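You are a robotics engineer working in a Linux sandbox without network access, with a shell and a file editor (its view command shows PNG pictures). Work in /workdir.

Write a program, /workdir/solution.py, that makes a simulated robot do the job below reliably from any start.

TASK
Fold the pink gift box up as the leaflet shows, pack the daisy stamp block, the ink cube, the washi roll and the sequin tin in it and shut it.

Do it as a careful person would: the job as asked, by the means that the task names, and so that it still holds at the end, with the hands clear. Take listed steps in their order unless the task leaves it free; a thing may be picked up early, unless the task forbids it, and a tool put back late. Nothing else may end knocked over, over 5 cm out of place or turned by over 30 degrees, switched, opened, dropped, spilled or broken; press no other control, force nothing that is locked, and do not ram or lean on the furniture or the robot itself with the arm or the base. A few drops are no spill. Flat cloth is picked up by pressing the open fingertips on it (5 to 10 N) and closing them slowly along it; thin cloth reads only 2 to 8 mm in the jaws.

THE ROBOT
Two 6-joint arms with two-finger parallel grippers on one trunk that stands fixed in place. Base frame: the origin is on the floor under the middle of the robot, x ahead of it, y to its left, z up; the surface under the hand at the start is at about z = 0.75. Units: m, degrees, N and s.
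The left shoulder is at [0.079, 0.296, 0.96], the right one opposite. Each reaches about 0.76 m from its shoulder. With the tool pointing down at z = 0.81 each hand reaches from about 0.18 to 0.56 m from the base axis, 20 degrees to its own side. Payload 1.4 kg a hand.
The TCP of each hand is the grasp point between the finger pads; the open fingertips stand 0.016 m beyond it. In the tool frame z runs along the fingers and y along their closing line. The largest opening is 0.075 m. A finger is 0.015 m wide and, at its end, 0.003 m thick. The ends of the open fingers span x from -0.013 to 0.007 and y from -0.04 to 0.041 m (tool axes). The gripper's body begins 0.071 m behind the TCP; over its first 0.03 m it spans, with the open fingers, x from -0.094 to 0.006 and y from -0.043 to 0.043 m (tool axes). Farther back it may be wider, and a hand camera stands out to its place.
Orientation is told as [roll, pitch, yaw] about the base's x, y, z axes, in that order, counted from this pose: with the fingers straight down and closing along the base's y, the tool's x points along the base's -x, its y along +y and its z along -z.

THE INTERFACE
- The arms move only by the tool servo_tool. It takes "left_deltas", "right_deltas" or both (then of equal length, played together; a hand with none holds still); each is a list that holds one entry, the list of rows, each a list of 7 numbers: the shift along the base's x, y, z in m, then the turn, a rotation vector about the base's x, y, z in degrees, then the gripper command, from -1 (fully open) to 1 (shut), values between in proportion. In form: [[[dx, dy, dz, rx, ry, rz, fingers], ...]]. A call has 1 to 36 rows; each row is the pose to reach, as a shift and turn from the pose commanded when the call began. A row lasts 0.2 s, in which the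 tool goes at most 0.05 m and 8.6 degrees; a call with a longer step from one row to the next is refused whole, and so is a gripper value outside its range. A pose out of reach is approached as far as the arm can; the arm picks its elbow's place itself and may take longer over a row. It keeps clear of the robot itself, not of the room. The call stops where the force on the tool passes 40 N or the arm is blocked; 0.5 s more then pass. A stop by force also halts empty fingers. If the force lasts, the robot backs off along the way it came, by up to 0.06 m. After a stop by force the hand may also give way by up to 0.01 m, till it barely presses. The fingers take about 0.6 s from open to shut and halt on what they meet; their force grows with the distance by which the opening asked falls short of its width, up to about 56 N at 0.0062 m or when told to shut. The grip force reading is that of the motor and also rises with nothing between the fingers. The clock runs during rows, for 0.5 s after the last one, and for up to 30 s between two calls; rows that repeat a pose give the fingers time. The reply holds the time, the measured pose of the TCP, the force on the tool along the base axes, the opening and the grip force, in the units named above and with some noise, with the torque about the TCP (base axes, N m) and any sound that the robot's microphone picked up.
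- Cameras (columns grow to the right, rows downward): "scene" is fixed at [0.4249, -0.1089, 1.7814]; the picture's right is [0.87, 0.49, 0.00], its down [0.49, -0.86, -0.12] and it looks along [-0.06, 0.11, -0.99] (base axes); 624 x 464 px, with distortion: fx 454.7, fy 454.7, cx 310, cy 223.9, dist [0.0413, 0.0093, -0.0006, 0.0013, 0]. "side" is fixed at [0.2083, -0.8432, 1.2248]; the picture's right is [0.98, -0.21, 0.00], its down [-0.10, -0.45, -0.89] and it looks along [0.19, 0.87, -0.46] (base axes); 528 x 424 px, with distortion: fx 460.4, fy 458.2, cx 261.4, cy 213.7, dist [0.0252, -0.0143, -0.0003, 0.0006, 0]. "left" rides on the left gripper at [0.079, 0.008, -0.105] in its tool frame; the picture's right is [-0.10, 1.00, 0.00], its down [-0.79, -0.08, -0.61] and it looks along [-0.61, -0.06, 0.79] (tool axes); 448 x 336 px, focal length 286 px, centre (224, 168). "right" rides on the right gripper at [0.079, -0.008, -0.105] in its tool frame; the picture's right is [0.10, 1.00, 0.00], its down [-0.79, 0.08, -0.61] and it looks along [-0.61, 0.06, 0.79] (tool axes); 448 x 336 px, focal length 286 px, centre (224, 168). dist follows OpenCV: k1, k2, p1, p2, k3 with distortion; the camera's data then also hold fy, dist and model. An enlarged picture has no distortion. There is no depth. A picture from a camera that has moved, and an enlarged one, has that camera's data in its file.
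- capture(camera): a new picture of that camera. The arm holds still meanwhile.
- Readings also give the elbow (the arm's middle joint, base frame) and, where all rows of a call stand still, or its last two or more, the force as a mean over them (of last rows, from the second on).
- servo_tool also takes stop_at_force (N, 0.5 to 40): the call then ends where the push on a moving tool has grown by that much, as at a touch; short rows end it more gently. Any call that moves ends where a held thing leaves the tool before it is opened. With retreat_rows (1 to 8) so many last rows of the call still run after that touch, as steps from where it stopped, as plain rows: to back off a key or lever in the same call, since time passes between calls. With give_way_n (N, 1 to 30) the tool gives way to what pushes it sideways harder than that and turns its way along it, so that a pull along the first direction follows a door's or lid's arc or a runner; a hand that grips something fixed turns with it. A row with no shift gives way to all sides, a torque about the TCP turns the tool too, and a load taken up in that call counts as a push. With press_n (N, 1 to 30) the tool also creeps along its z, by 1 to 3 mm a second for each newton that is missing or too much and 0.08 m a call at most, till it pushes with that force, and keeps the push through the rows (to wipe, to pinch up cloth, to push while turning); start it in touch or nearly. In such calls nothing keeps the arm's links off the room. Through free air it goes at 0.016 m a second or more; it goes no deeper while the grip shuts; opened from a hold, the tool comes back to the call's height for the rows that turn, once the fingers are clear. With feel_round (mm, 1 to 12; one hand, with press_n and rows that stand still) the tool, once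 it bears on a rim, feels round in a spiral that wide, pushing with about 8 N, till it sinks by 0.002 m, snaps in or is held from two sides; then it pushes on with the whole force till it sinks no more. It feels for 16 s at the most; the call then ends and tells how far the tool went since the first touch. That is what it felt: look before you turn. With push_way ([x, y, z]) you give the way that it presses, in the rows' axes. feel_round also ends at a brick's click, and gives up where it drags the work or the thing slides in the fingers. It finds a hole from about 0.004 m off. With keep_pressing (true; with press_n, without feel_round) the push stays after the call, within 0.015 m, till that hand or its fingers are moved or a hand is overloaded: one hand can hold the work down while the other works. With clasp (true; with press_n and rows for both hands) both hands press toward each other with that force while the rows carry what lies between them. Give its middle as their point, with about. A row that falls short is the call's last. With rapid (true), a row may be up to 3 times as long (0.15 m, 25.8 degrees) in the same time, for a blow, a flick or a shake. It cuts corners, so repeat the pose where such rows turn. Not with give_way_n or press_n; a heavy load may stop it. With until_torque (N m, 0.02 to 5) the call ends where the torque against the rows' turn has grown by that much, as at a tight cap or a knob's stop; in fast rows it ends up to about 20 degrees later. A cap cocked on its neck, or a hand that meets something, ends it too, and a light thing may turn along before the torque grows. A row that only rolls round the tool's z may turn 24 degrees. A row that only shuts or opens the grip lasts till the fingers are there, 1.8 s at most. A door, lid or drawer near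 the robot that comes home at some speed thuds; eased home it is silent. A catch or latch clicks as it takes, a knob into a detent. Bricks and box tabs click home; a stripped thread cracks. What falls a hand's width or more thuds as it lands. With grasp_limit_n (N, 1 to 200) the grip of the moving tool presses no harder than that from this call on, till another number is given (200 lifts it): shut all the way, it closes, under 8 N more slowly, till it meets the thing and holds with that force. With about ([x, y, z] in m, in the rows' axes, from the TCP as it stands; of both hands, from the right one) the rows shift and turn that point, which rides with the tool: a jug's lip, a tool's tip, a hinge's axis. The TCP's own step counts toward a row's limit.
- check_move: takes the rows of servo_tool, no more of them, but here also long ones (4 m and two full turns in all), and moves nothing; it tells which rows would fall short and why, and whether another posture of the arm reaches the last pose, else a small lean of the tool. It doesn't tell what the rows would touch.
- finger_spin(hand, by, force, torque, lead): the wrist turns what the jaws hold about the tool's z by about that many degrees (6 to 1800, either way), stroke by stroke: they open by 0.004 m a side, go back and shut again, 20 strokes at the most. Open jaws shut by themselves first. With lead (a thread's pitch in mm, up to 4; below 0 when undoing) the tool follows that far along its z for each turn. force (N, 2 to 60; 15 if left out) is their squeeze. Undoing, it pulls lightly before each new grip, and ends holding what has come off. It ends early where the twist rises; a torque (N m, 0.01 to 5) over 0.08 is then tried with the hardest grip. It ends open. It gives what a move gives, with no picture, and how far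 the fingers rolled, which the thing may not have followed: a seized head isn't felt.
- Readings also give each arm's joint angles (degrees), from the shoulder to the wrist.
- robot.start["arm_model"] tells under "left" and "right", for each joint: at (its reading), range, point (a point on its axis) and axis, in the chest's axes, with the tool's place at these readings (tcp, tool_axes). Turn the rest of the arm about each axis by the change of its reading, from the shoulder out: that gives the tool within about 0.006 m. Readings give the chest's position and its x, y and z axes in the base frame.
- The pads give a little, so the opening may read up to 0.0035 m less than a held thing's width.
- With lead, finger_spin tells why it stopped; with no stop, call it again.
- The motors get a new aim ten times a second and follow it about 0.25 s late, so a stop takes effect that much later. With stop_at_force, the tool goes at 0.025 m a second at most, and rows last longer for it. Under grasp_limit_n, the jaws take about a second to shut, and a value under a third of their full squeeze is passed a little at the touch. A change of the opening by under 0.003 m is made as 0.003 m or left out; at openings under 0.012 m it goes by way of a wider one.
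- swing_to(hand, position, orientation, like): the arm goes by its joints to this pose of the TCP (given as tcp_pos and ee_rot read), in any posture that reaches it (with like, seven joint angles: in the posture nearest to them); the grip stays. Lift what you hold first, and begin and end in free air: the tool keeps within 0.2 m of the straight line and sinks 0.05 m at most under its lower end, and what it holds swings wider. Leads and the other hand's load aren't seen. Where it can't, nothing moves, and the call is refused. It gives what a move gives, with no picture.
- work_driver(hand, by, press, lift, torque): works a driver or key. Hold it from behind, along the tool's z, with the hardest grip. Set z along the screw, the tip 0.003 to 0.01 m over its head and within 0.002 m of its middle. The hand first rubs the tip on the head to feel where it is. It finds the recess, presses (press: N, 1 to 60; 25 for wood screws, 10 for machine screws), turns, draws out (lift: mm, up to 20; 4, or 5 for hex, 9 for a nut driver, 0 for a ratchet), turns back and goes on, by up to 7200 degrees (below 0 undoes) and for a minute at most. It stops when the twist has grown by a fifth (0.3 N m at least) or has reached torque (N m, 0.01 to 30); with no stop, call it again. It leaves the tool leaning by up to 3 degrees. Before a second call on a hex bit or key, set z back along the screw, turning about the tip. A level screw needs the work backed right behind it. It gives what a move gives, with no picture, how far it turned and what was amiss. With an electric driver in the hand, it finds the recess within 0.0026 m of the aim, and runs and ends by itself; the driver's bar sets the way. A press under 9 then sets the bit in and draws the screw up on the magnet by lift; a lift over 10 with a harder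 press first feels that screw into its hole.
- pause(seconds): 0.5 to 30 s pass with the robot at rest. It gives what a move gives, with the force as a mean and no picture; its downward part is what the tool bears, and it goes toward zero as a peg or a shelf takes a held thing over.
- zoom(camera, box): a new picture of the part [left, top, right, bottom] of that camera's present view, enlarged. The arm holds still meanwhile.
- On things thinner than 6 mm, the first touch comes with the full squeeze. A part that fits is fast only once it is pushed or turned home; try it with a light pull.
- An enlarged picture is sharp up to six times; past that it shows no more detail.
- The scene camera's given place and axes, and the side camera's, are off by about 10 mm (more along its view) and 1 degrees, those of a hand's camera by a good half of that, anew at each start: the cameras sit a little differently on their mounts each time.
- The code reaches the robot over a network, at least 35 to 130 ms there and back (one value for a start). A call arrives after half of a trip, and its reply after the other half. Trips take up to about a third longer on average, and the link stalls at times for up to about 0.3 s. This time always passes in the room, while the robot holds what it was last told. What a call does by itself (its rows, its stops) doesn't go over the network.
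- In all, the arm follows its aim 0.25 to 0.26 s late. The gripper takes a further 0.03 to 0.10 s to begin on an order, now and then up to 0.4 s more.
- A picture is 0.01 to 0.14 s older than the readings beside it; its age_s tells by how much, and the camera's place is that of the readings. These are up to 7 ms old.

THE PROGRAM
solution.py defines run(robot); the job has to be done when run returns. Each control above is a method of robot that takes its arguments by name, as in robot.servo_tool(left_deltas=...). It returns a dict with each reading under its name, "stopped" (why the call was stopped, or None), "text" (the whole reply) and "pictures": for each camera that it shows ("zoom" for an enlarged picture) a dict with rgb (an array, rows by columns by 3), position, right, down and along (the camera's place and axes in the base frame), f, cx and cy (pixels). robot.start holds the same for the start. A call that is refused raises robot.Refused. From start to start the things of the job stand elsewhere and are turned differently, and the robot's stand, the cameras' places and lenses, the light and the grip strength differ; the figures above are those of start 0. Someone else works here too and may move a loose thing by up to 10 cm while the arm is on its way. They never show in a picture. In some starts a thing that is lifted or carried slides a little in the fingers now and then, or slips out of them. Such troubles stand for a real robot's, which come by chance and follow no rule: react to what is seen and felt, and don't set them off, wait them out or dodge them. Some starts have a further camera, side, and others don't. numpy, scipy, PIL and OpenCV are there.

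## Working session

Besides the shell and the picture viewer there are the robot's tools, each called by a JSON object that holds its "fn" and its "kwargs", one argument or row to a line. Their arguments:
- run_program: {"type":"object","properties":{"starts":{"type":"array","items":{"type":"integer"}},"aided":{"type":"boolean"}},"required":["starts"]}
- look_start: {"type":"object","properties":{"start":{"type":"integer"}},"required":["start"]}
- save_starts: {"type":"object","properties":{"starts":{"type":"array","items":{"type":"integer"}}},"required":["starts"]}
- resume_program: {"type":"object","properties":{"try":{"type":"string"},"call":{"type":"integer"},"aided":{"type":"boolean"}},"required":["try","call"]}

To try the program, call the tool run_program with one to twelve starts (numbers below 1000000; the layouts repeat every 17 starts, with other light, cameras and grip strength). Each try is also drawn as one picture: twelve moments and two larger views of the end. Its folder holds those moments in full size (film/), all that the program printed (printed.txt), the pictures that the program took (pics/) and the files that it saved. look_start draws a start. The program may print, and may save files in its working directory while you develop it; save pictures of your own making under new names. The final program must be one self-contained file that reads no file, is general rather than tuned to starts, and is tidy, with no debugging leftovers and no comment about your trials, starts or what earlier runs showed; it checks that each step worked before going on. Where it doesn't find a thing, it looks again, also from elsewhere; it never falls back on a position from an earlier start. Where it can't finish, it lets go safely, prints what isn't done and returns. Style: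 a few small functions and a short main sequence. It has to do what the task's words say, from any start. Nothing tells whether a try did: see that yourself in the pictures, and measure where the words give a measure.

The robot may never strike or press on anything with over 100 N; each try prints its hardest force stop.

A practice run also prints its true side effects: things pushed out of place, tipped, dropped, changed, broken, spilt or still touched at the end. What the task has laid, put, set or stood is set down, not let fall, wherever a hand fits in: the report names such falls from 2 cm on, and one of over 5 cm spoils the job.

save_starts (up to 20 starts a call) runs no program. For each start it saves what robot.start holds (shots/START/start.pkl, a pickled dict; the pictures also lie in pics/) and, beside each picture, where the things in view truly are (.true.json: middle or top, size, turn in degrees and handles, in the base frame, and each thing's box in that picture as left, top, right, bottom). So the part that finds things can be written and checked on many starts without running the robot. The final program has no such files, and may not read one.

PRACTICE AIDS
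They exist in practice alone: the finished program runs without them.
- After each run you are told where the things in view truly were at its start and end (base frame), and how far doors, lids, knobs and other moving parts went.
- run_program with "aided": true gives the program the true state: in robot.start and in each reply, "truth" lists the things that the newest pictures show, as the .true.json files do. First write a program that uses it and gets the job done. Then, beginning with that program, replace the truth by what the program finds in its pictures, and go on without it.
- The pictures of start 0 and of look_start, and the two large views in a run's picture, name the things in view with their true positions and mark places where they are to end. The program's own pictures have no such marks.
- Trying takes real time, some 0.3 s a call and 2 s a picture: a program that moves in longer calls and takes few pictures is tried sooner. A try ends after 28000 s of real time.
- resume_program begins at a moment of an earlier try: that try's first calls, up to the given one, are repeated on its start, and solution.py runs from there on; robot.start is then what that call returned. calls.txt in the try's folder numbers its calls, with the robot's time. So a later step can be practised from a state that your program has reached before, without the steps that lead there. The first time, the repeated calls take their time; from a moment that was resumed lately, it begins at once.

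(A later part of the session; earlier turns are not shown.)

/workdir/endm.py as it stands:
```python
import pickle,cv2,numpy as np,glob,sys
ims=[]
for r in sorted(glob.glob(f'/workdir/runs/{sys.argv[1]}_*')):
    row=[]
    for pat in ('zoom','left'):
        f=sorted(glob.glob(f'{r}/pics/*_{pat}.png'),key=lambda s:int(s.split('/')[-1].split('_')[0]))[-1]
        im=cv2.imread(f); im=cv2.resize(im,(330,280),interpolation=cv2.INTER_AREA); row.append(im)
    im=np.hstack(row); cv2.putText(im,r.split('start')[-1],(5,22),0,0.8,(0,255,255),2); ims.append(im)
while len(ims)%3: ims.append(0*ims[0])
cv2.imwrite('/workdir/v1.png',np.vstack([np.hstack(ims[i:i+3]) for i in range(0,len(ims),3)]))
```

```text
truly, at the start (base frame, m): pink gift box middle [0.388, -0.09, 0.751], turned 160.0 degrees; daisy stamp block middle [0.505, 0.271, 0.768], turned -105.0 degrees; pink gift box inside top [0.387, -0.091, 0.753], turned 160.0 degrees; ink cube middle [0.478, 0.195, 0.768], turned -115.0 degrees; washi roll middle [0.42, 0.301, 0.768], turned 71.0 degrees; sequin tin middle [0.393, 0.225, 0.767], turned -99.0 degrees; pink gift box right side middle [0.275, -0.047, 0.751], turned to 0.0 degrees (shut 90.0, open 0.0); pink gift box right front ear middle [0.314, 0.058, 0.751], turned to -0.0 degrees (shut 90.0, open 0.0); pink gift box right back ear middle [0.236, -0.151, 0.751], turned to 0.0 degrees (shut 90.0, open 0.0); order board middle [0.449, 0.248, 0.754], turned -109.0 degrees; pink gift box front wall middle [0.426, 0.014, 0.751], turned to -0.0 degrees (shut 90.0, open 0.0); pink gift box wall top middle [0.436, 0.04, 0.751], turned to -0.0 degrees (shut 90.0, open 0.0); pink gift box back wall middle [0.349, -0.193, 0.751], turned to -0.0 degrees (shut 90.0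, open 0.0); pink gift box inner wall middle [0.445, 0.065, 0.751], turned to 0.0 degrees (shut 90.0, open 0.0); pink gift box right lid wing middle [0.207, -0.257, 0.751], turned to 0.0 degrees (shut 90.0, open 0.0); pink gift box left side middle [0.501, -0.132, 0.751], turned to 0.0 degrees (shut 90.0, open 0.0)
truly, at the end (base frame, m): pink gift box middle [0.389, -0.139, 0.751], turned 179.0 degrees; daisy stamp block middle [0.352, -0.172, 0.763], turned -165.0 degrees; pink gift box inside top [0.389, -0.141, 0.753], turned 179.0 degrees; ink cube middle [0.436, -0.181, 0.763], turned -165.0 degrees; washi roll middle [0.35, -0.115, 0.763], turned -9.0 degrees; sequin tin middle [0.428, -0.117, 0.762], turned -157.0 degrees; pink gift box right back ear middle [0.319, -0.222, 0.776], turned to 89.4 degrees (shut 90.0, open 0.0); pink gift box back wall middle [0.388, -0.227, 0.776], turned to 87.5 degrees (shut 90.0, open 0.0); order board middle [0.45, 0.247, 0.754], turned -110.0 degrees; pink gift box left back ear middle [0.458, -0.224, 0.776], turned to 89.4 degrees (shut 90.0, open 0.0); pink gift box right lid wing middle [0.298, -0.143, 0.777], turned to 92.4 degrees (shut 90.0, open 0.0); pink gift box right side middle [0.292, -0.138, 0.776], turned to 89.6 degrees (shut 90.0, open 0.0); pink gift box lid middle [0.389, -0.146, 0.796], turned to 94.8 degrees (shut 90.0, open 0.0)
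truly, parts that move: pink gift box right side turns from 90 (shut) to 0 (open) degrees: 0 at the start, 0 to 144.3 on the way, 89.6 at the end; pink gift box right front ear turns from 90 (shut) to 0 (open) degrees: -0 at the start, -23.1 to 150.8 on the way, 89.6 at the end; pink gift box right back ear turns from 90 (shut) to 0 (open) degrees: 0 at the start, -23.1 to 147.5 on the way, 89.4 at the end; pink gift box front wall turns from 90 (shut) to 0 (open) degrees: -0 at the start, -0.1 to 91.3 on the way, 89.4 at the end; pink gift box wall top turns from 90 (shut) to 0 (open) degrees: -0 at the start, -0 to 98 on the way, 90.7 at the end; pink gift box back wall turns from 90 (shut) to 0 (open) degrees: -0 at the start, -0.2 to 90.5 on the way, 87.5 at the end; pink gift box inner wall turns from 90 (shut) to 0 (open) degrees: 0 at the start, 0 to 111.5 on the way, 88.5 at the end; pink gift box right lid wing turns from 90 (shut) to 0 (open) degrees: 0 at the start, 0 to 154.9 on the way, 92.4 at the end
The box is folded, packed and shut.

start 154: the program ran to its end; ended at 1915 s after 790 calls; force stops 0; side effects: none; picture: runs/130_start154/film.png
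truly, at the start (base frame, m): pink gift box middle [0.393, -0.133, 0.751], turned -165.0 degrees; daisy stamp block middle [0.547, 0.223, 0.768], turned -144.0 degrees; pink gift box inside top [0.393, -0.135, 0.753], turned -165.0 degrees; ink cube middle [0.478, 0.181, 0.768], turned -154.0 degrees; washi roll middle [0.5, 0.299, 0.768], turned 32.0 degrees; sequin tin middle [0.431, 0.257, 0.767], turned -138.0 degrees; pink gift box right front ear middle [0.247, -0.055, 0.751], turned to -0.0 degrees (shut 90.0, open 0.0); pink gift box front wall middle [0.364, -0.026, 0.751], turned to -0.0 degrees (shut 90.0, open 0.0); pink gift box wall top middle [0.357, 0.0, 0.751], turned to -0.0 degrees (shut 90.0, open 0.0); pink gift box right side middle [0.276, -0.164, 0.751], turned to 0.0 degrees (shut 90.0, open 0.0); pink gift box inner wall middle [0.35, 0.026, 0.751], turned to 0.0 degrees (shut 90.0, open 0.0); pink gift box right back ear middle [0.304, -0.271, 0.751], turned to 0.0 degrees (shut 90.0, open 0.0); pink gift box left front ear middle [0.48, 0.006, 0.751], turned to -0.0 degrees (shut 90.0, open 0.0); pink gift box back wall middle [0.421, -0.24, 0.751], turned to -0.0 degrees (shut 90.0, open 0.0); pink gift box left side middle [0.509, -0.102, 0.751], turned to 0.0 degrees (shut 90.0, open 0.0); pink gift box left back ear middle [0.537, -0.209, 0.751], turned to 0.0 degrees (shut 90.0, open 0.0)
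truly, at the end (base frame, m): pink gift box middle [0.39, -0.161, 0.751], turned -179.0 degrees; daisy stamp block middle [0.353, -0.198, 0.763], turned -179.0 degrees; pink gift box inside top [0.39, -0.162, 0.753], turned -179.0 degrees; ink cube middle [0.434, -0.19, 0.763], turned -165.0 degrees; washi roll middle [0.353, -0.135, 0.763], turned -52.0 degrees; sequin tin middle [0.433, -0.133, 0.762], turned 141.0 degrees; pink gift box right back ear middle [0.322, -0.245, 0.776], turned to 89.4 degrees (shut 90.0, open 0.0); pink gift box back wall middle [0.391, -0.248, 0.776], turned to 87.5 degrees (shut 90.0, open 0.0); pink gift box left back ear middle [0.461, -0.243, 0.776], turned to 89.4 degrees (shut 90.0, open 0.0); pink gift box right lid wing middle [0.298, -0.166, 0.777], turned to 90.6 degrees (shut 90.0, open 0.0); pink gift box right side middle [0.294, -0.162, 0.776], turned to 89.6 degrees (shut 90.0, open 0.0); pink gift box lid middle [0.39, -0.168, 0.796], turned to 94.8 degrees (shut 90.0, open 0.0); order board middle [0.489, 0.24, 0.754], turned -149.0 degrees
truly, parts that move: pink gift box right front ear turns from 90 (shut) to 0 (open) degrees: -0 at the start, -19.1 to 152.2 on the way, 89.6 at the end; pink gift box front wall turns from 90 (shut) to 0 (open) degrees: -0 at the start, -0.1 to 91 on the way, 89.4 at the end; pink gift box wall top turns from 90 (shut) to 0 (open) degrees: -0 at the start, -0 to 98 on the way, 90.9 at the end; pink gift box right side turns from 90 (shut) to 0 (open) degrees: 0 at the start, 0 to 142.9 on the way, 89.6 at the end; pink gift box inner wall turns from 90 (shut) to 0 (open) degrees: 0 at the start, 0 to 109.6 on the way, 88.3 at the end; pink gift box right back ear turns from 90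 (shut) to 0 (open) degrees: 0 at the start, -19.1 to 150.3 on the way, 89.4 at the end; pink gift box left front ear turns from 90 (shut) to 0 (open) degrees: -0 at the start, -17.2 to 146.5 on the way, 89.6 at the end; pink gift box back wall turns from 90 (shut) to 0 (open) degrees: -0 at the start, -0.4 to 90.5 on the way, 87.5 at the end
The box is folded, packed and shut.

start 155: the program ran to its end; ended at 1487 s after 639 calls; force stops 0; side effects: none; picture: runs/130_start155/film.png
truly, at the start (base frame, m): pink gift box middle [0.389, -0.09, 0.751], turned 149.0 degrees; daisy stamp block middle [0.49, 0.223, 0.768], turned -167.0 degrees; pink gift box inside top [0.388, -0.092, 0.753], turned 149.0 degrees; ink cube middle [0.411, 0.211, 0.768], turned -177.0 degrees; washi roll middle [0.476, 0.312, 0.768], turned 9.0 degrees; sequin tin middle [0.397, 0.3, 0.767], turned -161.0 degrees; pink gift box right side middle [0.286, -0.027, 0.751], turned to 0.0 degrees (shut 90.0, open 0.0); pink gift box right back ear middle [0.229, -0.122, 0.751], turned to 0.0 degrees (shut 90.0, open 0.0); pink gift box right front ear middle [0.345, 0.069, 0.751], turned to -0.0 degrees (shut 90.0, open 0.0); order board middle [0.443, 0.262, 0.754], turned -171.0 degrees; pink gift box back wall middle [0.331, -0.185, 0.751], turned to -0.0 degrees (shut 90.0, open 0.0); pink gift box front wall middle [0.447, 0.004, 0.751], turned to -0.0 degrees (shut 90.0, open 0.0); pink gift box wall top middle [0.461, 0.028, 0.751], turned to -0.0 degrees (shut 90.0, open 0.0); pink gift box right lid wing middle [0.18, -0.22, 0.751], turned to 0.0 degrees (shut 90.0, open 0.0); pink gift box inner wall middle [0.475, 0.051, 0.751], turned to -0.0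 degrees (shut 90.0, open 0.0); pink gift box lid middle [0.276, -0.275, 0.751], turned to -0.0 degrees (shut 90.0, open 0.0)
truly, at the end (base frame, m): pink gift box middle [0.397, -0.149, 0.751], turned -179.0 degrees; daisy stamp block middle [0.353, -0.185, 0.763], turned 122.0 degrees; pink gift box inside top [0.397, -0.15, 0.753], turned -179.0 degrees; ink cube middle [0.446, -0.198, 0.763], turned 106.0 degrees; washi roll middle [0.352, -0.122, 0.763], turned -76.0 degrees; sequin tin middle [0.433, -0.123, 0.762], turned 119.0 degrees; pink gift box right back ear middle [0.329, -0.233, 0.776], turned to 89.4 degrees (shut 90.0, open 0.0); pink gift box back wall middle [0.399, -0.236, 0.776], turned to 87.5 degrees (shut 90.0, open 0.0); order board middle [0.443, 0.262, 0.754], turned -171.0 degrees; pink gift box left back ear middle [0.468, -0.231, 0.776], turned to 89.4 degrees (shut 90.0, open 0.0); pink gift box right lid wing middle [0.306, -0.155, 0.777], turned to 93.1 degrees (shut 90.0, open 0.0); pink gift box right side middle [0.301, -0.15, 0.776], turned to 89.6 degrees (shut 90.0, open 0.0); pink gift box lid middle [0.398, -0.156, 0.796], turned to 94.8 degrees (shut 90.0, open 0.0)
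truly, parts that move: pink gift box right side turns from 90 (shut) to 0 (open) degrees: 0 at the start, 0 to 144.1 on the way, 89.6 at the end; pink gift box right back ear turns from 90 (shut) to 0 (open) degrees: 0 at the start, -22.5 to 154.3 on the way, 89.4 at the end; pink gift box right front ear turns from 90 (shut) to 0 (open) degrees: -0 at the start, -22.5 to 152.6 on the way, 89.6 at the end; pink gift box back wall turns from 90 (shut) to 0 (open) degrees: -0 at the start, -0.5 to 90.5 on the way, 87.5 at the end; pink gift box front wall turns from 90 (shut) to 0 (open) degrees: -0 at the start, -0.1 to 90.9 on the way, 89.4 at the end; pink gift box wall top turns from 90 (shut) to 0 (open) degrees: -0 at the start, -0 to 98.2 on the way, 92.7 at the end; pink gift box right lid wing turns from 90 (shut) to 0 (open) degrees: 0 at the start, 0 to 156.4 on the way, 93.1 at the end; pink gift box inner wall turns from 90 (shut) to 0 (open) degrees: -0 at the start, -0 to 108.4 on the way, 86.4 at the end
The box is folded, packed and shut.

start 156: the program ran to its end; ended at 1689 s after 708 calls; force stops 0; side effects: none; picture: runs/130_start156/film.png
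truly, at the start (base frame, m): pink gift box middle [0.552, -0.21, 0.751], turned 159.0 degrees; daisy stamp block middle [0.492, 0.154, 0.768], turned -45.0 degrees; pink gift box inside top [0.551, -0.211, 0.753], turned 159.0 degrees; ink cube middle [0.544, 0.093, 0.768], turned -55.0 degrees; washi roll middle [0.424, 0.095, 0.768], turned 131.0 degrees; sequin tin middle [0.476, 0.034, 0.767], turned -39.0 degrees; pink gift box right side middle [0.439, -0.167, 0.751], turned to 0.0 degrees (shut 90.0, open 0.0); pink gift box right back ear middle [0.4, -0.27, 0.751], turned to 0.0 degrees (shut 90.0, open 0.0); order board middle [0.484, 0.094, 0.754], turned -49.0 degrees; pink gift box right front ear middle [0.48, -0.062, 0.751], turned to -0.0 degrees (shut 90.0, open 0.0); pink gift box right lid wing middle [0.37, -0.375, 0.751], turned to 0.0 degrees (shut 90.0, open 0.0); pink gift box back wall middle [0.513, -0.313, 0.751], turned to -0.0 degrees (shut 90.0, open 0.0); pink gift box front wall middle [0.592, -0.106, 0.751], turned to -0.0 degrees (shut 90.0, open 0.0); pink gift box wall top middle [0.601, -0.081, 0.751], turned to -0.0 degrees (shut 90.0, open 0.0); pink gift box lid middle [0.475, -0.412, 0.751], turned to 0.0 degrees (shut 90.0, open 0.0); pink gift box inner wall middle [0.611, -0.056, 0.751], turned to 0.0 degrees (shut 90.0, open 0.0)
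truly, at the end (base frame, m): pink gift box middle [0.425, -0.143, 0.751], turned -179.0 degrees; daisy stamp block middle [0.386, -0.186, 0.763], turned -88.0 degrees; pink gift box inside top [0.425, -0.145, 0.753], turned -179.0 degrees; ink cube middle [0.466, -0.176, 0.763], turned -58.0 degrees; washi roll middle [0.386, -0.128, 0.763], turned 82.0 degrees; sequin tin middle [0.466, -0.125, 0.762], turned -74.0 degrees; pink gift box right back ear middle [0.357, -0.228, 0.776], turned to 89.4 degrees (shut 90.0, open 0.0); pink gift box back wall middle [0.427, -0.231, 0.776], turned to 87.5 degrees (shut 90.0, open 0.0); pink gift box right lid wing middle [0.334, -0.15, 0.777], turned to 93.0 degrees (shut 90.0, open 0.0); pink gift box right side middle [0.328, -0.145, 0.776], turned to 89.7 degrees (shut 90.0, open 0.0); pink gift box left back ear middle [0.496, -0.225, 0.775], turned to 89.5 degrees (shut 90.0, open 0.0)
truly, parts that move: pink gift box right side turns from 90 (shut) to 0 (open) degrees: 0 at the start, 0 to 144.1 on the way, 89.7 at the end; pink gift box right back ear turns from 90 (shut) to 0 (open) degrees: 0 at the start, -22.5 to 148.9 on the way, 89.4 at the end; pink gift box right front ear turns from 90 (shut) to 0 (open) degrees: -0 at the start, -22.5 to 151.3 on the way, 89.6 at the end; pink gift box right lid wing turns from 90 (shut) to 0 (open) degrees: 0 at the start, 0 to 155.8 on the way, 93 at the end; pink gift box back wall turns from 90 (shut) to 0 (open) degrees: -0 at the start, -0.4 to 90.5 on the way, 87.5 at the end; pink gift box front wall turns from 90 (shut) to 0 (open) degrees: -0 at the start, -0.1 to 90.7 on the way, 89.4 at the end; pink gift box wall top turns from 90 (shut) to 0 (open) degrees: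 -0 at the start, -0 to 98.3 on the way, 94.3 at the end; pink gift box lid turns from 90 (shut) to 0 (open) degrees: 0 at the start, -0.6 to 94.8 on the way, 94.8 at the end
The box is folded, packed and shut.

start 157: the program ran to its end; ended at 1477 s after 643 calls; force stops 1, the hardest at 40 N; side effects: none; picture: runs/130_start157/film.png
truly, at the start (base frame, m): pink gift box middle [0.431, -0.19, 0.751], turned 141.0 degrees; daisy stamp block middle [0.361, 0.151, 0.768], turned 20.0 degrees; pink gift box inside top [0.43, -0.191, 0.753], turned 141.0 degrees; ink cube middle [0.438, 0.173, 0.768], turned 10.0 degrees; washi roll middle [0.386, 0.065, 0.768], turned -164.0 degrees; sequin tin middle [0.463, 0.087, 0.767], turned 26.0 degrees; pink gift box right back ear middle [0.268, -0.198, 0.751], turned to 0.0 degrees (shut 90.0, open 0.0); pink gift box right side middle [0.338, -0.113, 0.751], turned to 0.0 degrees (shut 90.0, open 0.0); pink gift box back wall middle [0.361, -0.275, 0.751], turned to -0.0 degrees (shut 90.0, open 0.0); pink gift box right lid wing middle [0.206, -0.289, 0.751], turned to 0.0 degrees (shut 90.0, open 0.0); pink gift box right front ear middle [0.41, -0.026, 0.751], turned to -0.0 degrees (shut 90.0, open 0.0); pink gift box lid middle [0.294, -0.357, 0.751], turned to -0.0 degrees (shut 90.0, open 0.0); pink gift box front wall middle [0.502, -0.104, 0.751], turned to -0.0 degrees (shut 90.0, open 0.0); pink gift box wall top middle [0.519, -0.083, 0.751], turned to -0.0 degrees (shut 90.0, open 0.0); pink gift box left back ear middle [0.454, -0.351, 0.751], turned to 0.0 degrees (shut 90.0, open 0.0); pink gift box left side middle [0.524, -0.266, 0.751], turned to 0.0 degrees (shut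 90.0, open 0.0)
truly, at the end (base frame, m): pink gift box middle [0.384, -0.131, 0.751], turned -179.0 degrees; daisy stamp block middle [0.345, -0.166, 0.763], turned 2.0 degrees; pink gift box inside top [0.384, -0.132, 0.753], turned -179.0 degrees; ink cube middle [0.424, -0.157, 0.763], turned -73.0 degrees; washi roll middle [0.346, -0.103, 0.763], turned 159.0 degrees; sequin tin middle [0.425, -0.102, 0.762], turned -24.0 degrees; pink gift box right back ear middle [0.316, -0.216, 0.776], turned to 89.6 degrees (shut 90.0, open 0.0); pink gift box back wall middle [0.386, -0.218, 0.776], turned to 87.8 degrees (shut 90.0, open 0.0); pink gift box left back ear middle [0.456, -0.213, 0.776], turned to 89.4 degrees (shut 90.0, open 0.0)
truly, parts that move: pink gift box right back ear turns from 90 (shut) to 0 (open) degrees: 0 at the start, -22.8 to 151.5 on the way, 89.6 at the end; pink gift box right side turns from 90 (shut) to 0 (open) degrees: 0 at the start, 0 to 144.2 on the way, 89.6 at the end; pink gift box back wall turns from 90 (shut) to 0 (open) degrees: -0 at the start, -0.5 to 90.5 on the way, 87.8 at the end; pink gift box right lid wing turns from 90 (shut) to 0 (open) degrees: 0 at the start, 0 to 155.4 on the way, 92.7 at the end; pink gift box right front ear turns from 90 (shut) to 0 (open) degrees: -0 at the start, -22.8 to 151.7 on the way, 89.6 at the end; pink gift box lid turns from 90 (shut) to 0 (open) degrees: -0 at the start, -0.6 to 94.6 on the way, 94.5 at the end; pink gift box front wall turns from 90 (shut) to 0 (open) degrees: -0 at the start, -0.1 to 90.8 on the way, 89.4 at the end; pink gift box wall top turns from 90 (shut) to 0 (open) degrees: -0 at the start, -0 to 98.4 on the way, 92.2 at the end
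The box is folded, packed and shut.

start 158: the program ran to its end; ended at 1730 s after 707 calls; force stops 0; side effects: none; picture: runs/130_start158/film.png
truly, at the start (base frame, m): pink gift box middle [0.486, -0.207, 0.751], turned 171.0 degrees; daisy stamp block middle [0.509, 0.186, 0.768], turned 39.0 degrees; pink gift box inside top [0.486, -0.208, 0.753], turned 171.0 degrees; ink cube middle [0.574, 0.232, 0.768], turned 29.0 degrees; washi roll middle [0.561, 0.112, 0.768], turned -145.0 degrees; sequin tin middle [0.626, 0.159, 0.767], turned 45.0 degrees; pink gift box right side middle [0.367, -0.188, 0.751], turned to 0.0 degrees (shut 90.0, open 0.0); pink gift box right front ear middle [0.384, -0.077, 0.751], turned to -0.0 degrees (shut 90.0, open 0.0); pink gift box right back ear middle [0.35, -0.297, 0.751], turned to 0.0 degrees (shut 90.0, open 0.0); pink gift box front wall middle [0.503, -0.097, 0.751], turned to -0.0 degrees (shut 90.0, open 0.0); pink gift box wall top middle [0.507, -0.07, 0.751], turned to -0.0 degrees (shut 90.0, open 0.0); pink gift box inner wall middle [0.511, -0.043, 0.751], turned to 0.0 degrees (shut 90.0, open 0.0); pink gift box back wall middle [0.469, -0.316, 0.751], turned to -0.0 degrees (shut 90.0, open 0.0); pink gift box right lid wing middle [0.344, -0.407, 0.751], turned to 0.0 degrees (shut 90.0, open 0.0); pink gift box left side middle [0.605, -0.225, 0.751], turned to 0.0 degrees (shut 90.0, open 0.0); pink gift box left front ear middle [0.622, -0.113, 0.751], turned to -0.0 degrees (shut 90.0, open 0.0)
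truly, at the end (base frame, m): pink gift box middle [0.402, -0.148, 0.751], turned -178.0 degrees; daisy stamp block middle [0.364, -0.181, 0.763], turned 18.0 degrees; pink gift box inside top [0.402, -0.15, 0.753], turned -178.0 degrees; ink cube middle [0.446, -0.171, 0.763], turned 18.0 degrees; washi roll middle [0.364, -0.12, 0.763], turned 157.0 degrees; sequin tin middle [0.442, -0.115, 0.762], turned 7.0 degrees; pink gift box right back ear middle [0.336, -0.234, 0.776], turned to 89.4 degrees (shut 90.0, open 0.0); pink gift box back wall middle [0.405, -0.236, 0.776], turned to 87.5 degrees (shut 90.0, open 0.0); pink gift box left back ear middle [0.475, -0.229, 0.776], turned to 89.4 degrees (shut 90.0, open 0.0); pink gift box right lid wing middle [0.312, -0.156, 0.778], turned to 94.1 degrees (shut 90.0, open 0.0); pink gift box right side middle [0.305, -0.152, 0.776], turned to 89.6 degrees (shut 90.0, open 0.0); pink gift box lid middle [0.402, -0.155, 0.796], turned to 94.8 degrees (shut 90.0, open 0.0)
truly, parts that move: pink gift box right side turns from 90 (shut) to 0 (open) degrees: 0 at the start, 0 to 143.7 on the way, 89.6 at the end; pink gift box right front ear turns from 90 (shut) to 0 (open) degrees: -0 at the start, -21.5 to 150.7 on the way, 89.6 at the end; pink gift box right back ear turns from 90 (shut) to 0 (open) degrees: 0 at the start, -21.4 to 150.4 on the way, 89.4 at the end; pink gift box front wall turns from 90 (shut) to 0 (open) degrees: -0 at the start, -0.1 to 91.2 on the way, 89.4 at the end; pink gift box wall top turns from 90 (shut) to 0 (open) degrees: -0 at the start, -0 to 98.1 on the way, 90.7 at the end; pink gift box inner wall turns from 90 (shut) to 0 (open) degrees: 0 at the start, -1.4 to 108.9 on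 the way, 88.5 at the end; pink gift box back wall turns from 90 (shut) to 0 (open) degrees: -0 at the start, -0.2 to 90.5 on the way, 87.5 at the end; pink gift box right lid wing turns from 90 (shut) to 0 (open) degrees: 0 at the start, 0 to 157.6 on the way, 94.1 at the end
The box is folded, packed and shut.

start 159: the program ran to its end; ended at 1590 s after 685 calls; force stops 0; side effects: none; picture: runs/130_start159/film.png
truly, at the start (base frame, m): pink gift box middle [0.411, -0.119, 0.751], turned -171.0 degrees; daisy stamp block middle [0.35, 0.221, 0.768], turned 65.0 degrees; pink gift box inside top [0.411, -0.12, 0.753], turned -171.0 degrees; ink cube middle [0.389, 0.291, 0.768], turned 55.0 degrees; washi roll middle [0.428, 0.177, 0.768], turned -119.0 degrees; sequin tin middle [0.467, 0.247, 0.767], turned 71.0 degrees; order board middle [0.409, 0.234, 0.754], turned 61.0 degrees; pink gift box right front ear middle [0.274, -0.027, 0.751], turned to -0.0 degrees (shut 90.0, open 0.0); pink gift box right side middle [0.292, -0.138, 0.751], turned to 0.0 degrees (shut 90.0, open 0.0); pink gift box inner wall middle [0.385, 0.044, 0.751], turned to 0.0 degrees (shut 90.0, open 0.0); pink gift box front wall middle [0.394, -0.009, 0.751], turned to -0.0 degrees (shut 90.0, open 0.0); pink gift box wall top middle [0.389, 0.018, 0.751], turned to -0.0 degrees (shut 90.0, open 0.0); pink gift box right back ear middle [0.309, -0.246, 0.751], turned to 0.0 degrees (shut 90.0, open 0.0); pink gift box left front ear middle [0.512, 0.011, 0.751], turned to -0.0 degrees (shut 90.0, open 0.0); pink gift box back wall middle [0.428, -0.228, 0.751], turned to -0.0 degrees (shut 90.0, open 0.0); pink gift box left side middle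 [0.53, -0.1, 0.751], turned to 0.0 degrees (shut 90.0, open 0.0)
truly, at the end (base frame, m): pink gift box middle [0.387, -0.137, 0.751], turned -179.0 degrees; daisy stamp block middle [0.35, -0.169, 0.763], turned 2.0 degrees; pink gift box inside top [0.387, -0.139, 0.753], turned -179.0 degrees; ink cube middle [0.428, -0.164, 0.763], turned 32.0 degrees; washi roll middle [0.347, -0.11, 0.763], turned -175.0 degrees; sequin tin middle [0.425, -0.108, 0.762], turned -39.0 degrees; pink gift box right back ear middle [0.319, -0.222, 0.776], turned to 89.4 degrees (shut 90.0, open 0.0); pink gift box back wall middle [0.389, -0.225, 0.776], turned to 87.8 degrees (shut 90.0, open 0.0); order board middle [0.413, 0.24, 0.754], turned 63.0 degrees; pink gift box left back ear middle [0.458, -0.219, 0.776], turned to 89.4 degrees (shut 90.0, open 0.0); pink gift box right lid wing middle [0.295, -0.144, 0.777], turned to 92.2 degrees (shut 90.0, open 0.0); pink gift box right side middle [0.29, -0.14, 0.776], turned to 89.6 degrees (shut 90.0, open 0.0)
truly, parts that move: pink gift box right front ear turns from 90 (shut) to 0 (open) degrees: -0 at the start, -20.8 to 160.9 on the way, 89.6 at the end; pink gift box right side turns from 90 (shut) to 0 (open) degrees: 0 at the start, 0 to 143.5 on the way, 89.6 at the end; pink gift box inner wall turns from 90 (shut) to 0 (open) degrees: 0 at the start, 0 to 109.6 on the way, 87.2 at the end; pink gift box front wall turns from 90 (shut) to 0 (open) degrees: -0 at the start, -0.1 to 90.9 on the way, 89.4 at the end; pink gift box wall top turns from 90 (shut) to 0 (open) degrees: -0 at the start, -0 to 98.3 on the way, 91.9 at the end; pink gift box right back ear turns from 90 (shut) to 0 (open) degrees: 0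 at the start, -20.7 to 152 on the way, 89.4 at the end; pink gift box left front ear turns from 90 (shut) to 0 (open) degrees: -0 at the start, -19.6 to 147.6 on the way, 89.6 at the end; pink gift box back wall turns from 90 (shut) to 0 (open) degrees: -0 at the start, -0.4 to 90.5 on the way, 87.8 at the end
The box is folded, packed and shut.

start 160: the program ran to its end; ended at 1697 s after 739 calls; force stops 1, the hardest at 40 N; side effects: none; picture: runs/130_start160/film.png
truly, at the start (base frame, m): pink gift box middle [0.435, -0.115, 0.751], turned 172.0 degrees; daisy stamp block middle [0.45, 0.257, 0.768], turned -80.0 degrees; pink gift box inside top [0.435, -0.117, 0.753], turned 172.0 degrees; ink cube middle [0.459, 0.177, 0.768], turned -90.0 degrees; washi roll middle [0.36, 0.247, 0.768], turned 96.0 degrees; sequin tin middle [0.369, 0.167, 0.767], turned -74.0 degrees; pink gift box right side middle [0.315, -0.098, 0.751], turned to 0.0 degrees (shut 90.0, open 0.0); pink gift box right front ear middle [0.332, 0.013, 0.751], turned to -0.0 degrees (shut 90.0, open 0.0); order board middle [0.409, 0.212, 0.754], turned -84.0 degrees; pink gift box right back ear middle [0.3, -0.207, 0.751], turned to 0.0 degrees (shut 90.0, open 0.0); pink gift box front wall middle [0.451, -0.006, 0.751], turned to -0.0 degrees (shut 90.0, open 0.0); pink gift box wall top middle [0.455, 0.021, 0.751], turned to -0.0 degrees (shut 90.0, open 0.0); pink gift box inner wall middle [0.459, 0.048, 0.751], turned to 0.0 degrees (shut 90.0, open 0.0); pink gift box back wall middle [0.419, -0.225, 0.751], turned to -0.0 degrees (shut 90.0, open 0.0); pink gift box right lid wing middle [0.293, -0.316, 0.751], turned to 0.0 degrees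 (shut 90.0, open 0.0); pink gift box left side middle [0.554, -0.133, 0.751], turned to 0.0 degrees (shut 90.0, open 0.0)
truly, at the end (base frame, m): pink gift box middle [0.382, -0.142, 0.751], turned -179.0 degrees; daisy stamp block middle [0.344, -0.177, 0.763], turned -178.0 degrees; pink gift box inside top [0.382, -0.144, 0.753], turned -179.0 degrees; ink cube middle [0.425, -0.172, 0.763], turned -148.0 degrees; washi roll middle [0.342, -0.115, 0.763], turned 28.0 degrees; sequin tin middle [0.422, -0.115, 0.762], turned -132.0 degrees; pink gift box right back ear middle [0.315, -0.227, 0.776], turned to 89.4 degrees (shut 90.0, open 0.0); pink gift box back wall middle [0.385, -0.23, 0.776], turned to 87.5 degrees (shut 90.0, open 0.0); order board middle [0.41, 0.212, 0.754], turned -83.0 degrees; pink gift box left back ear middle [0.454, -0.224, 0.776], turned to 89.4 degrees (shut 90.0, open 0.0); pink gift box right lid wing middle [0.291, -0.149, 0.777], turned to 92.2 degrees (shut 90.0, open 0.0)
truly, parts that move: pink gift box right side turns from 90 (shut) to 0 (open) degrees: 0 at the start, 0 to 141 on the way, 89.6 at the end; pink gift box right front ear turns from 90 (shut) to 0 (open) degrees: -0 at the start, -13.5 to 151.4 on the way, 89.6 at the end; pink gift box right back ear turns from 90 (shut) to 0 (open) degrees: 0 at the start, -13.5 to 152.5 on the way, 89.4 at the end; pink gift box front wall turns from 90 (shut) to 0 (open) degrees: -0 at the start, -0.1 to 90.8 on the way, 89.4 at the end; pink gift box wall top turns from 90 (shut) to 0 (open) degrees: -0 at the start, -0 to 98.4 on the way, 91.1 at the end; pink gift box inner wall turns from 90 (shut) to 0 (open) degrees: 0 at the start, -0.6 to 107.7 on the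 way, 88 at the end; pink gift box back wall turns from 90 (shut) to 0 (open) degrees: -0 at the start, -0.4 to 90.5 on the way, 87.5 at the end; pink gift box right lid wing turns from 90 (shut) to 0 (open) degrees: 0 at the start, 0 to 154.5 on the way, 92.2 at the end
The box is folded, packed and shut.

start 161: the program ran to its end; ended at 1718 s after 755 calls; force stops 0; side effects: none; picture: runs/130_start161/film.png
truly, at the start (base frame, m): pink gift box middle [0.367, -0.228, 0.751], turned 179.0 degrees; daisy stamp block middle [0.442, 0.105, 0.768], turned -127.0 degrees; pink gift box inside top [0.367, -0.23, 0.753], turned 179.0 degrees; ink cube middle [0.39, 0.044, 0.768], turned -137.0 degrees; washi roll middle [0.374, 0.164, 0.768], turned 49.0 degrees; sequin tin middle [0.322, 0.103, 0.767], turned -121.0 degrees; pink gift box right front ear middle [0.249, -0.113, 0.751], turned to -0.0 degrees (shut 90.0, open 0.0); pink gift box front wall middle [0.37, -0.117, 0.751], turned to -0.0 degrees (shut 90.0, open 0.0); pink gift box wall top middle [0.37, -0.09, 0.751], turned to -0.0 degrees (shut 90.0, open 0.0); pink gift box right side middle [0.247, -0.225, 0.751], turned to 0.0 degrees (shut 90.0, open 0.0); pink gift box inner wall middle [0.371, -0.063, 0.751], turned to 0.0 degrees (shut 90.0, open 0.0); pink gift box left front ear middle [0.49, -0.118, 0.751], turned to -0.0 degrees (shut 90.0, open 0.0); pink gift box right back ear middle [0.245, -0.336, 0.751], turned to 0.0 degrees (shut 90.0, open 0.0); pink gift box back wall middle [0.365, -0.339, 0.751], turned to -0.0 degrees (shut 90.0, open 0.0); pink gift box left side middle [0.488, -0.231, 0.751], turned to 0.0 degrees (shut 90.0, open 0.0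); order board middle [0.382, 0.104, 0.754], turned -131.0 degrees
truly, at the end (base frame, m): pink gift box middle [0.383, -0.13, 0.751], turned -178.0 degrees; daisy stamp block middle [0.347, -0.161, 0.763], turned -177.0 degrees; pink gift box inside top [0.383, -0.131, 0.753], turned -178.0 degrees; ink cube middle [0.425, -0.155, 0.763], turned -163.0 degrees; washi roll middle [0.344, -0.099, 0.763], turned 3.0 degrees; sequin tin middle [0.423, -0.101, 0.762], turned -166.0 degrees; pink gift box right back ear middle [0.317, -0.216, 0.776], turned to 89.4 degrees (shut 90.0, open 0.0); pink gift box back wall middle [0.386, -0.217, 0.776], turned to 87.5 degrees (shut 90.0, open 0.0); pink gift box left back ear middle [0.456, -0.21, 0.776], turned to 89.4 degrees (shut 90.0, open 0.0); pink gift box right lid wing middle [0.292, -0.138, 0.778], turned to 94.2 degrees (shut 90.0, open 0.0); gift box leaflet middle [0.626, -0.327, 0.883], turned -88.0 degrees; pink gift box right side middle [0.286, -0.134, 0.776], turned to 89.6 degrees (shut 90.0, open 0.0)
truly, parts that move: pink gift box right front ear turns from 90 (shut) to 0 (open) degrees: -0 at the start, -21.6 to 151.3 on the way, 89.6 at the end; pink gift box front wall turns from 90 (shut) to 0 (open) degrees: -0 at the start, -0.1 to 90.9 on the way, 89.4 at the end; pink gift box wall top turns from 90 (shut) to 0 (open) degrees: -0 at the start, -0 to 98.4 on the way, 89.8 at the end; pink gift box right side turns from 90 (shut) to 0 (open) degrees: 0 at the start, 0 to 143.8 on the way, 89.6 at the end; pink gift box inner wall turns from 90 (shut) to 0 (open) degrees: 0 at the start, -1.2 to 111.2 on the way, 89.4 at the end; pink gift box left front ear turns from 90 (shut) to 0 (open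) degrees: -0 at the start, -18.8 to 150 on the way, 89.6 at the end; pink gift box right back ear turns from 90 (shut) to 0 (open) degrees: 0 at the start, -21.6 to 149.4 on the way, 89.4 at the end; pink gift box back wall turns from 90 (shut) to 0 (open) degrees: -0 at the start, -0.5 to 90.5 on the way, 87.5 at the end
The box is folded, packed and shut.
```

```bash
cd /workdir && cp solution.py solution_final_v2.py && cp -r src src_final_v2 && python3 - 130 < endm.py; cat runs/130_start152/printed.txt; tail -90 runs/130_start152/calls.txt | cut -c1-200; ls runs/130_start152/pics | grep png | tail -40
```

```text
Stopped: the ink cube is not in the box. Not done: packing, shutting the lid.
583 1378.6 s servo_tool
584 1382.2 s servo_tool
585 1384.0 s servo_tool
586 1384.7 s servo_tool
587 1386.1 s servo_tool
588 1387.8 s servo_tool
589 1388.5 s servo_tool
590 1389.9 s servo_tool
591 1396.3 s servo_tool
592 1401.1 s servo_tool
593 1401.1 s capture
594 1405.3 s servo_tool
595 1405.4 s zoom
596 1405.9 s zoom
597 1411.2 s servo_tool
598 1411.3 s capture
599 1414.8 s servo_tool
600 1414.8 s capture
601 1417.1 s servo_tool
602 1418.7 s servo_tool
603 1421.8 s servo_tool
604 1423.5 s servo_tool
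605 1424.3 s servo_tool
606 1425.7 s servo_tool
607 1427.2 s servo_tool
608 1428.0 s servo_tool
609 1429.2 s servo_tool
610 1435.6 s servo_tool
611 1440.4 s servo_tool
612 1440.4 s capture
613 1444.6 s servo_tool
614 1444.7 s zoom
615 1445.2 s zoom
616 1450.6 s servo_tool
617 1450.6 s capture
618 1454.1 s servo_tool
619 1454.1 s capture
620 1456.4 s servo_tool
621 1458.0 s servo_tool
622 1461.1 s servo_tool
623 1462.8 s servo_tool
624 1463.6 s servo_tool
625 1465.0 s servo_tool
626 1466.5 s servo_tool
627 1467.3 s servo_tool
628 1468.7 s servo_tool
629 1475.0 s servo_tool
630 1479.9 s servo_tool
631 1479.9 s capture
632 1484.1 s servo_tool
633 1484.2 s zoom
634 1484.6 s zoom
635 1489.9 s servo_tool
636 1490.0 s capture
637 1493.4 s servo_tool
638 1493.5 s capture
639 1495.7 s servo_tool
640 1497.3 s servo_tool
641 1500.5 s servo_tool
642 1502.2 s servo_tool
643 1503.0 s servo_tool
644 1504.3 s servo_tool
645 1505.9 s servo_tool
646 1506.7 s servo_tool
647 1508.2 s servo_tool
648 1514.6 s servo_tool
649 1519.4 s servo_tool
650 1519.5 s capture
651 1523.7 s servo_tool
652 1523.7 s zoom
653 1524.2 s zoom
654 1529.5 s servo_tool
655 1529.5 s capture
656 1533.0 s servo_tool
657 1533.1 s capture
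658 1535.3 s servo_tool
659 1537.0 s servo_tool
660 1540.2 s servo_tool
661 1541.9 s servo_tool
662 1542.7 s servo_tool
663 1544.0 s servo_tool
664 1545.6 s servo_tool
665 1546.4 s servo_tool
666 1547.7 s servo_tool
667 1554.1 s servo_tool
668 1558.9 s servo_tool
669 1559.0 s capture
670 1563.2 s servo_tool
671 1563.2 s zoom
672 1563.6 s zoom
588_left.png
590_zoom.png
591_zoom.png
592_zoom.png
595_left.png
603_left.png
604_zoom.png
609_zoom.png
610_zoom.png
611_zoom.png
613_left.png
615_left.png
627_right.png
629_zoom.png
630_zoom.png
633_left.png
635_left.png
647_right.png
649_zoom.png
650_zoom.png
652_left.png
654_left.png
666_right.png
669_zoom.png
670_zoom.png
672_left.png
674_left.png
686_right.png
688_zoom.png
689_zoom.png
691_left.png
693_left.png
705_right.png
708_zoom.png
709_zoom.png
711_left.png
713_left.png
725_right.png
727_zoom.png
728_zoom.png
```

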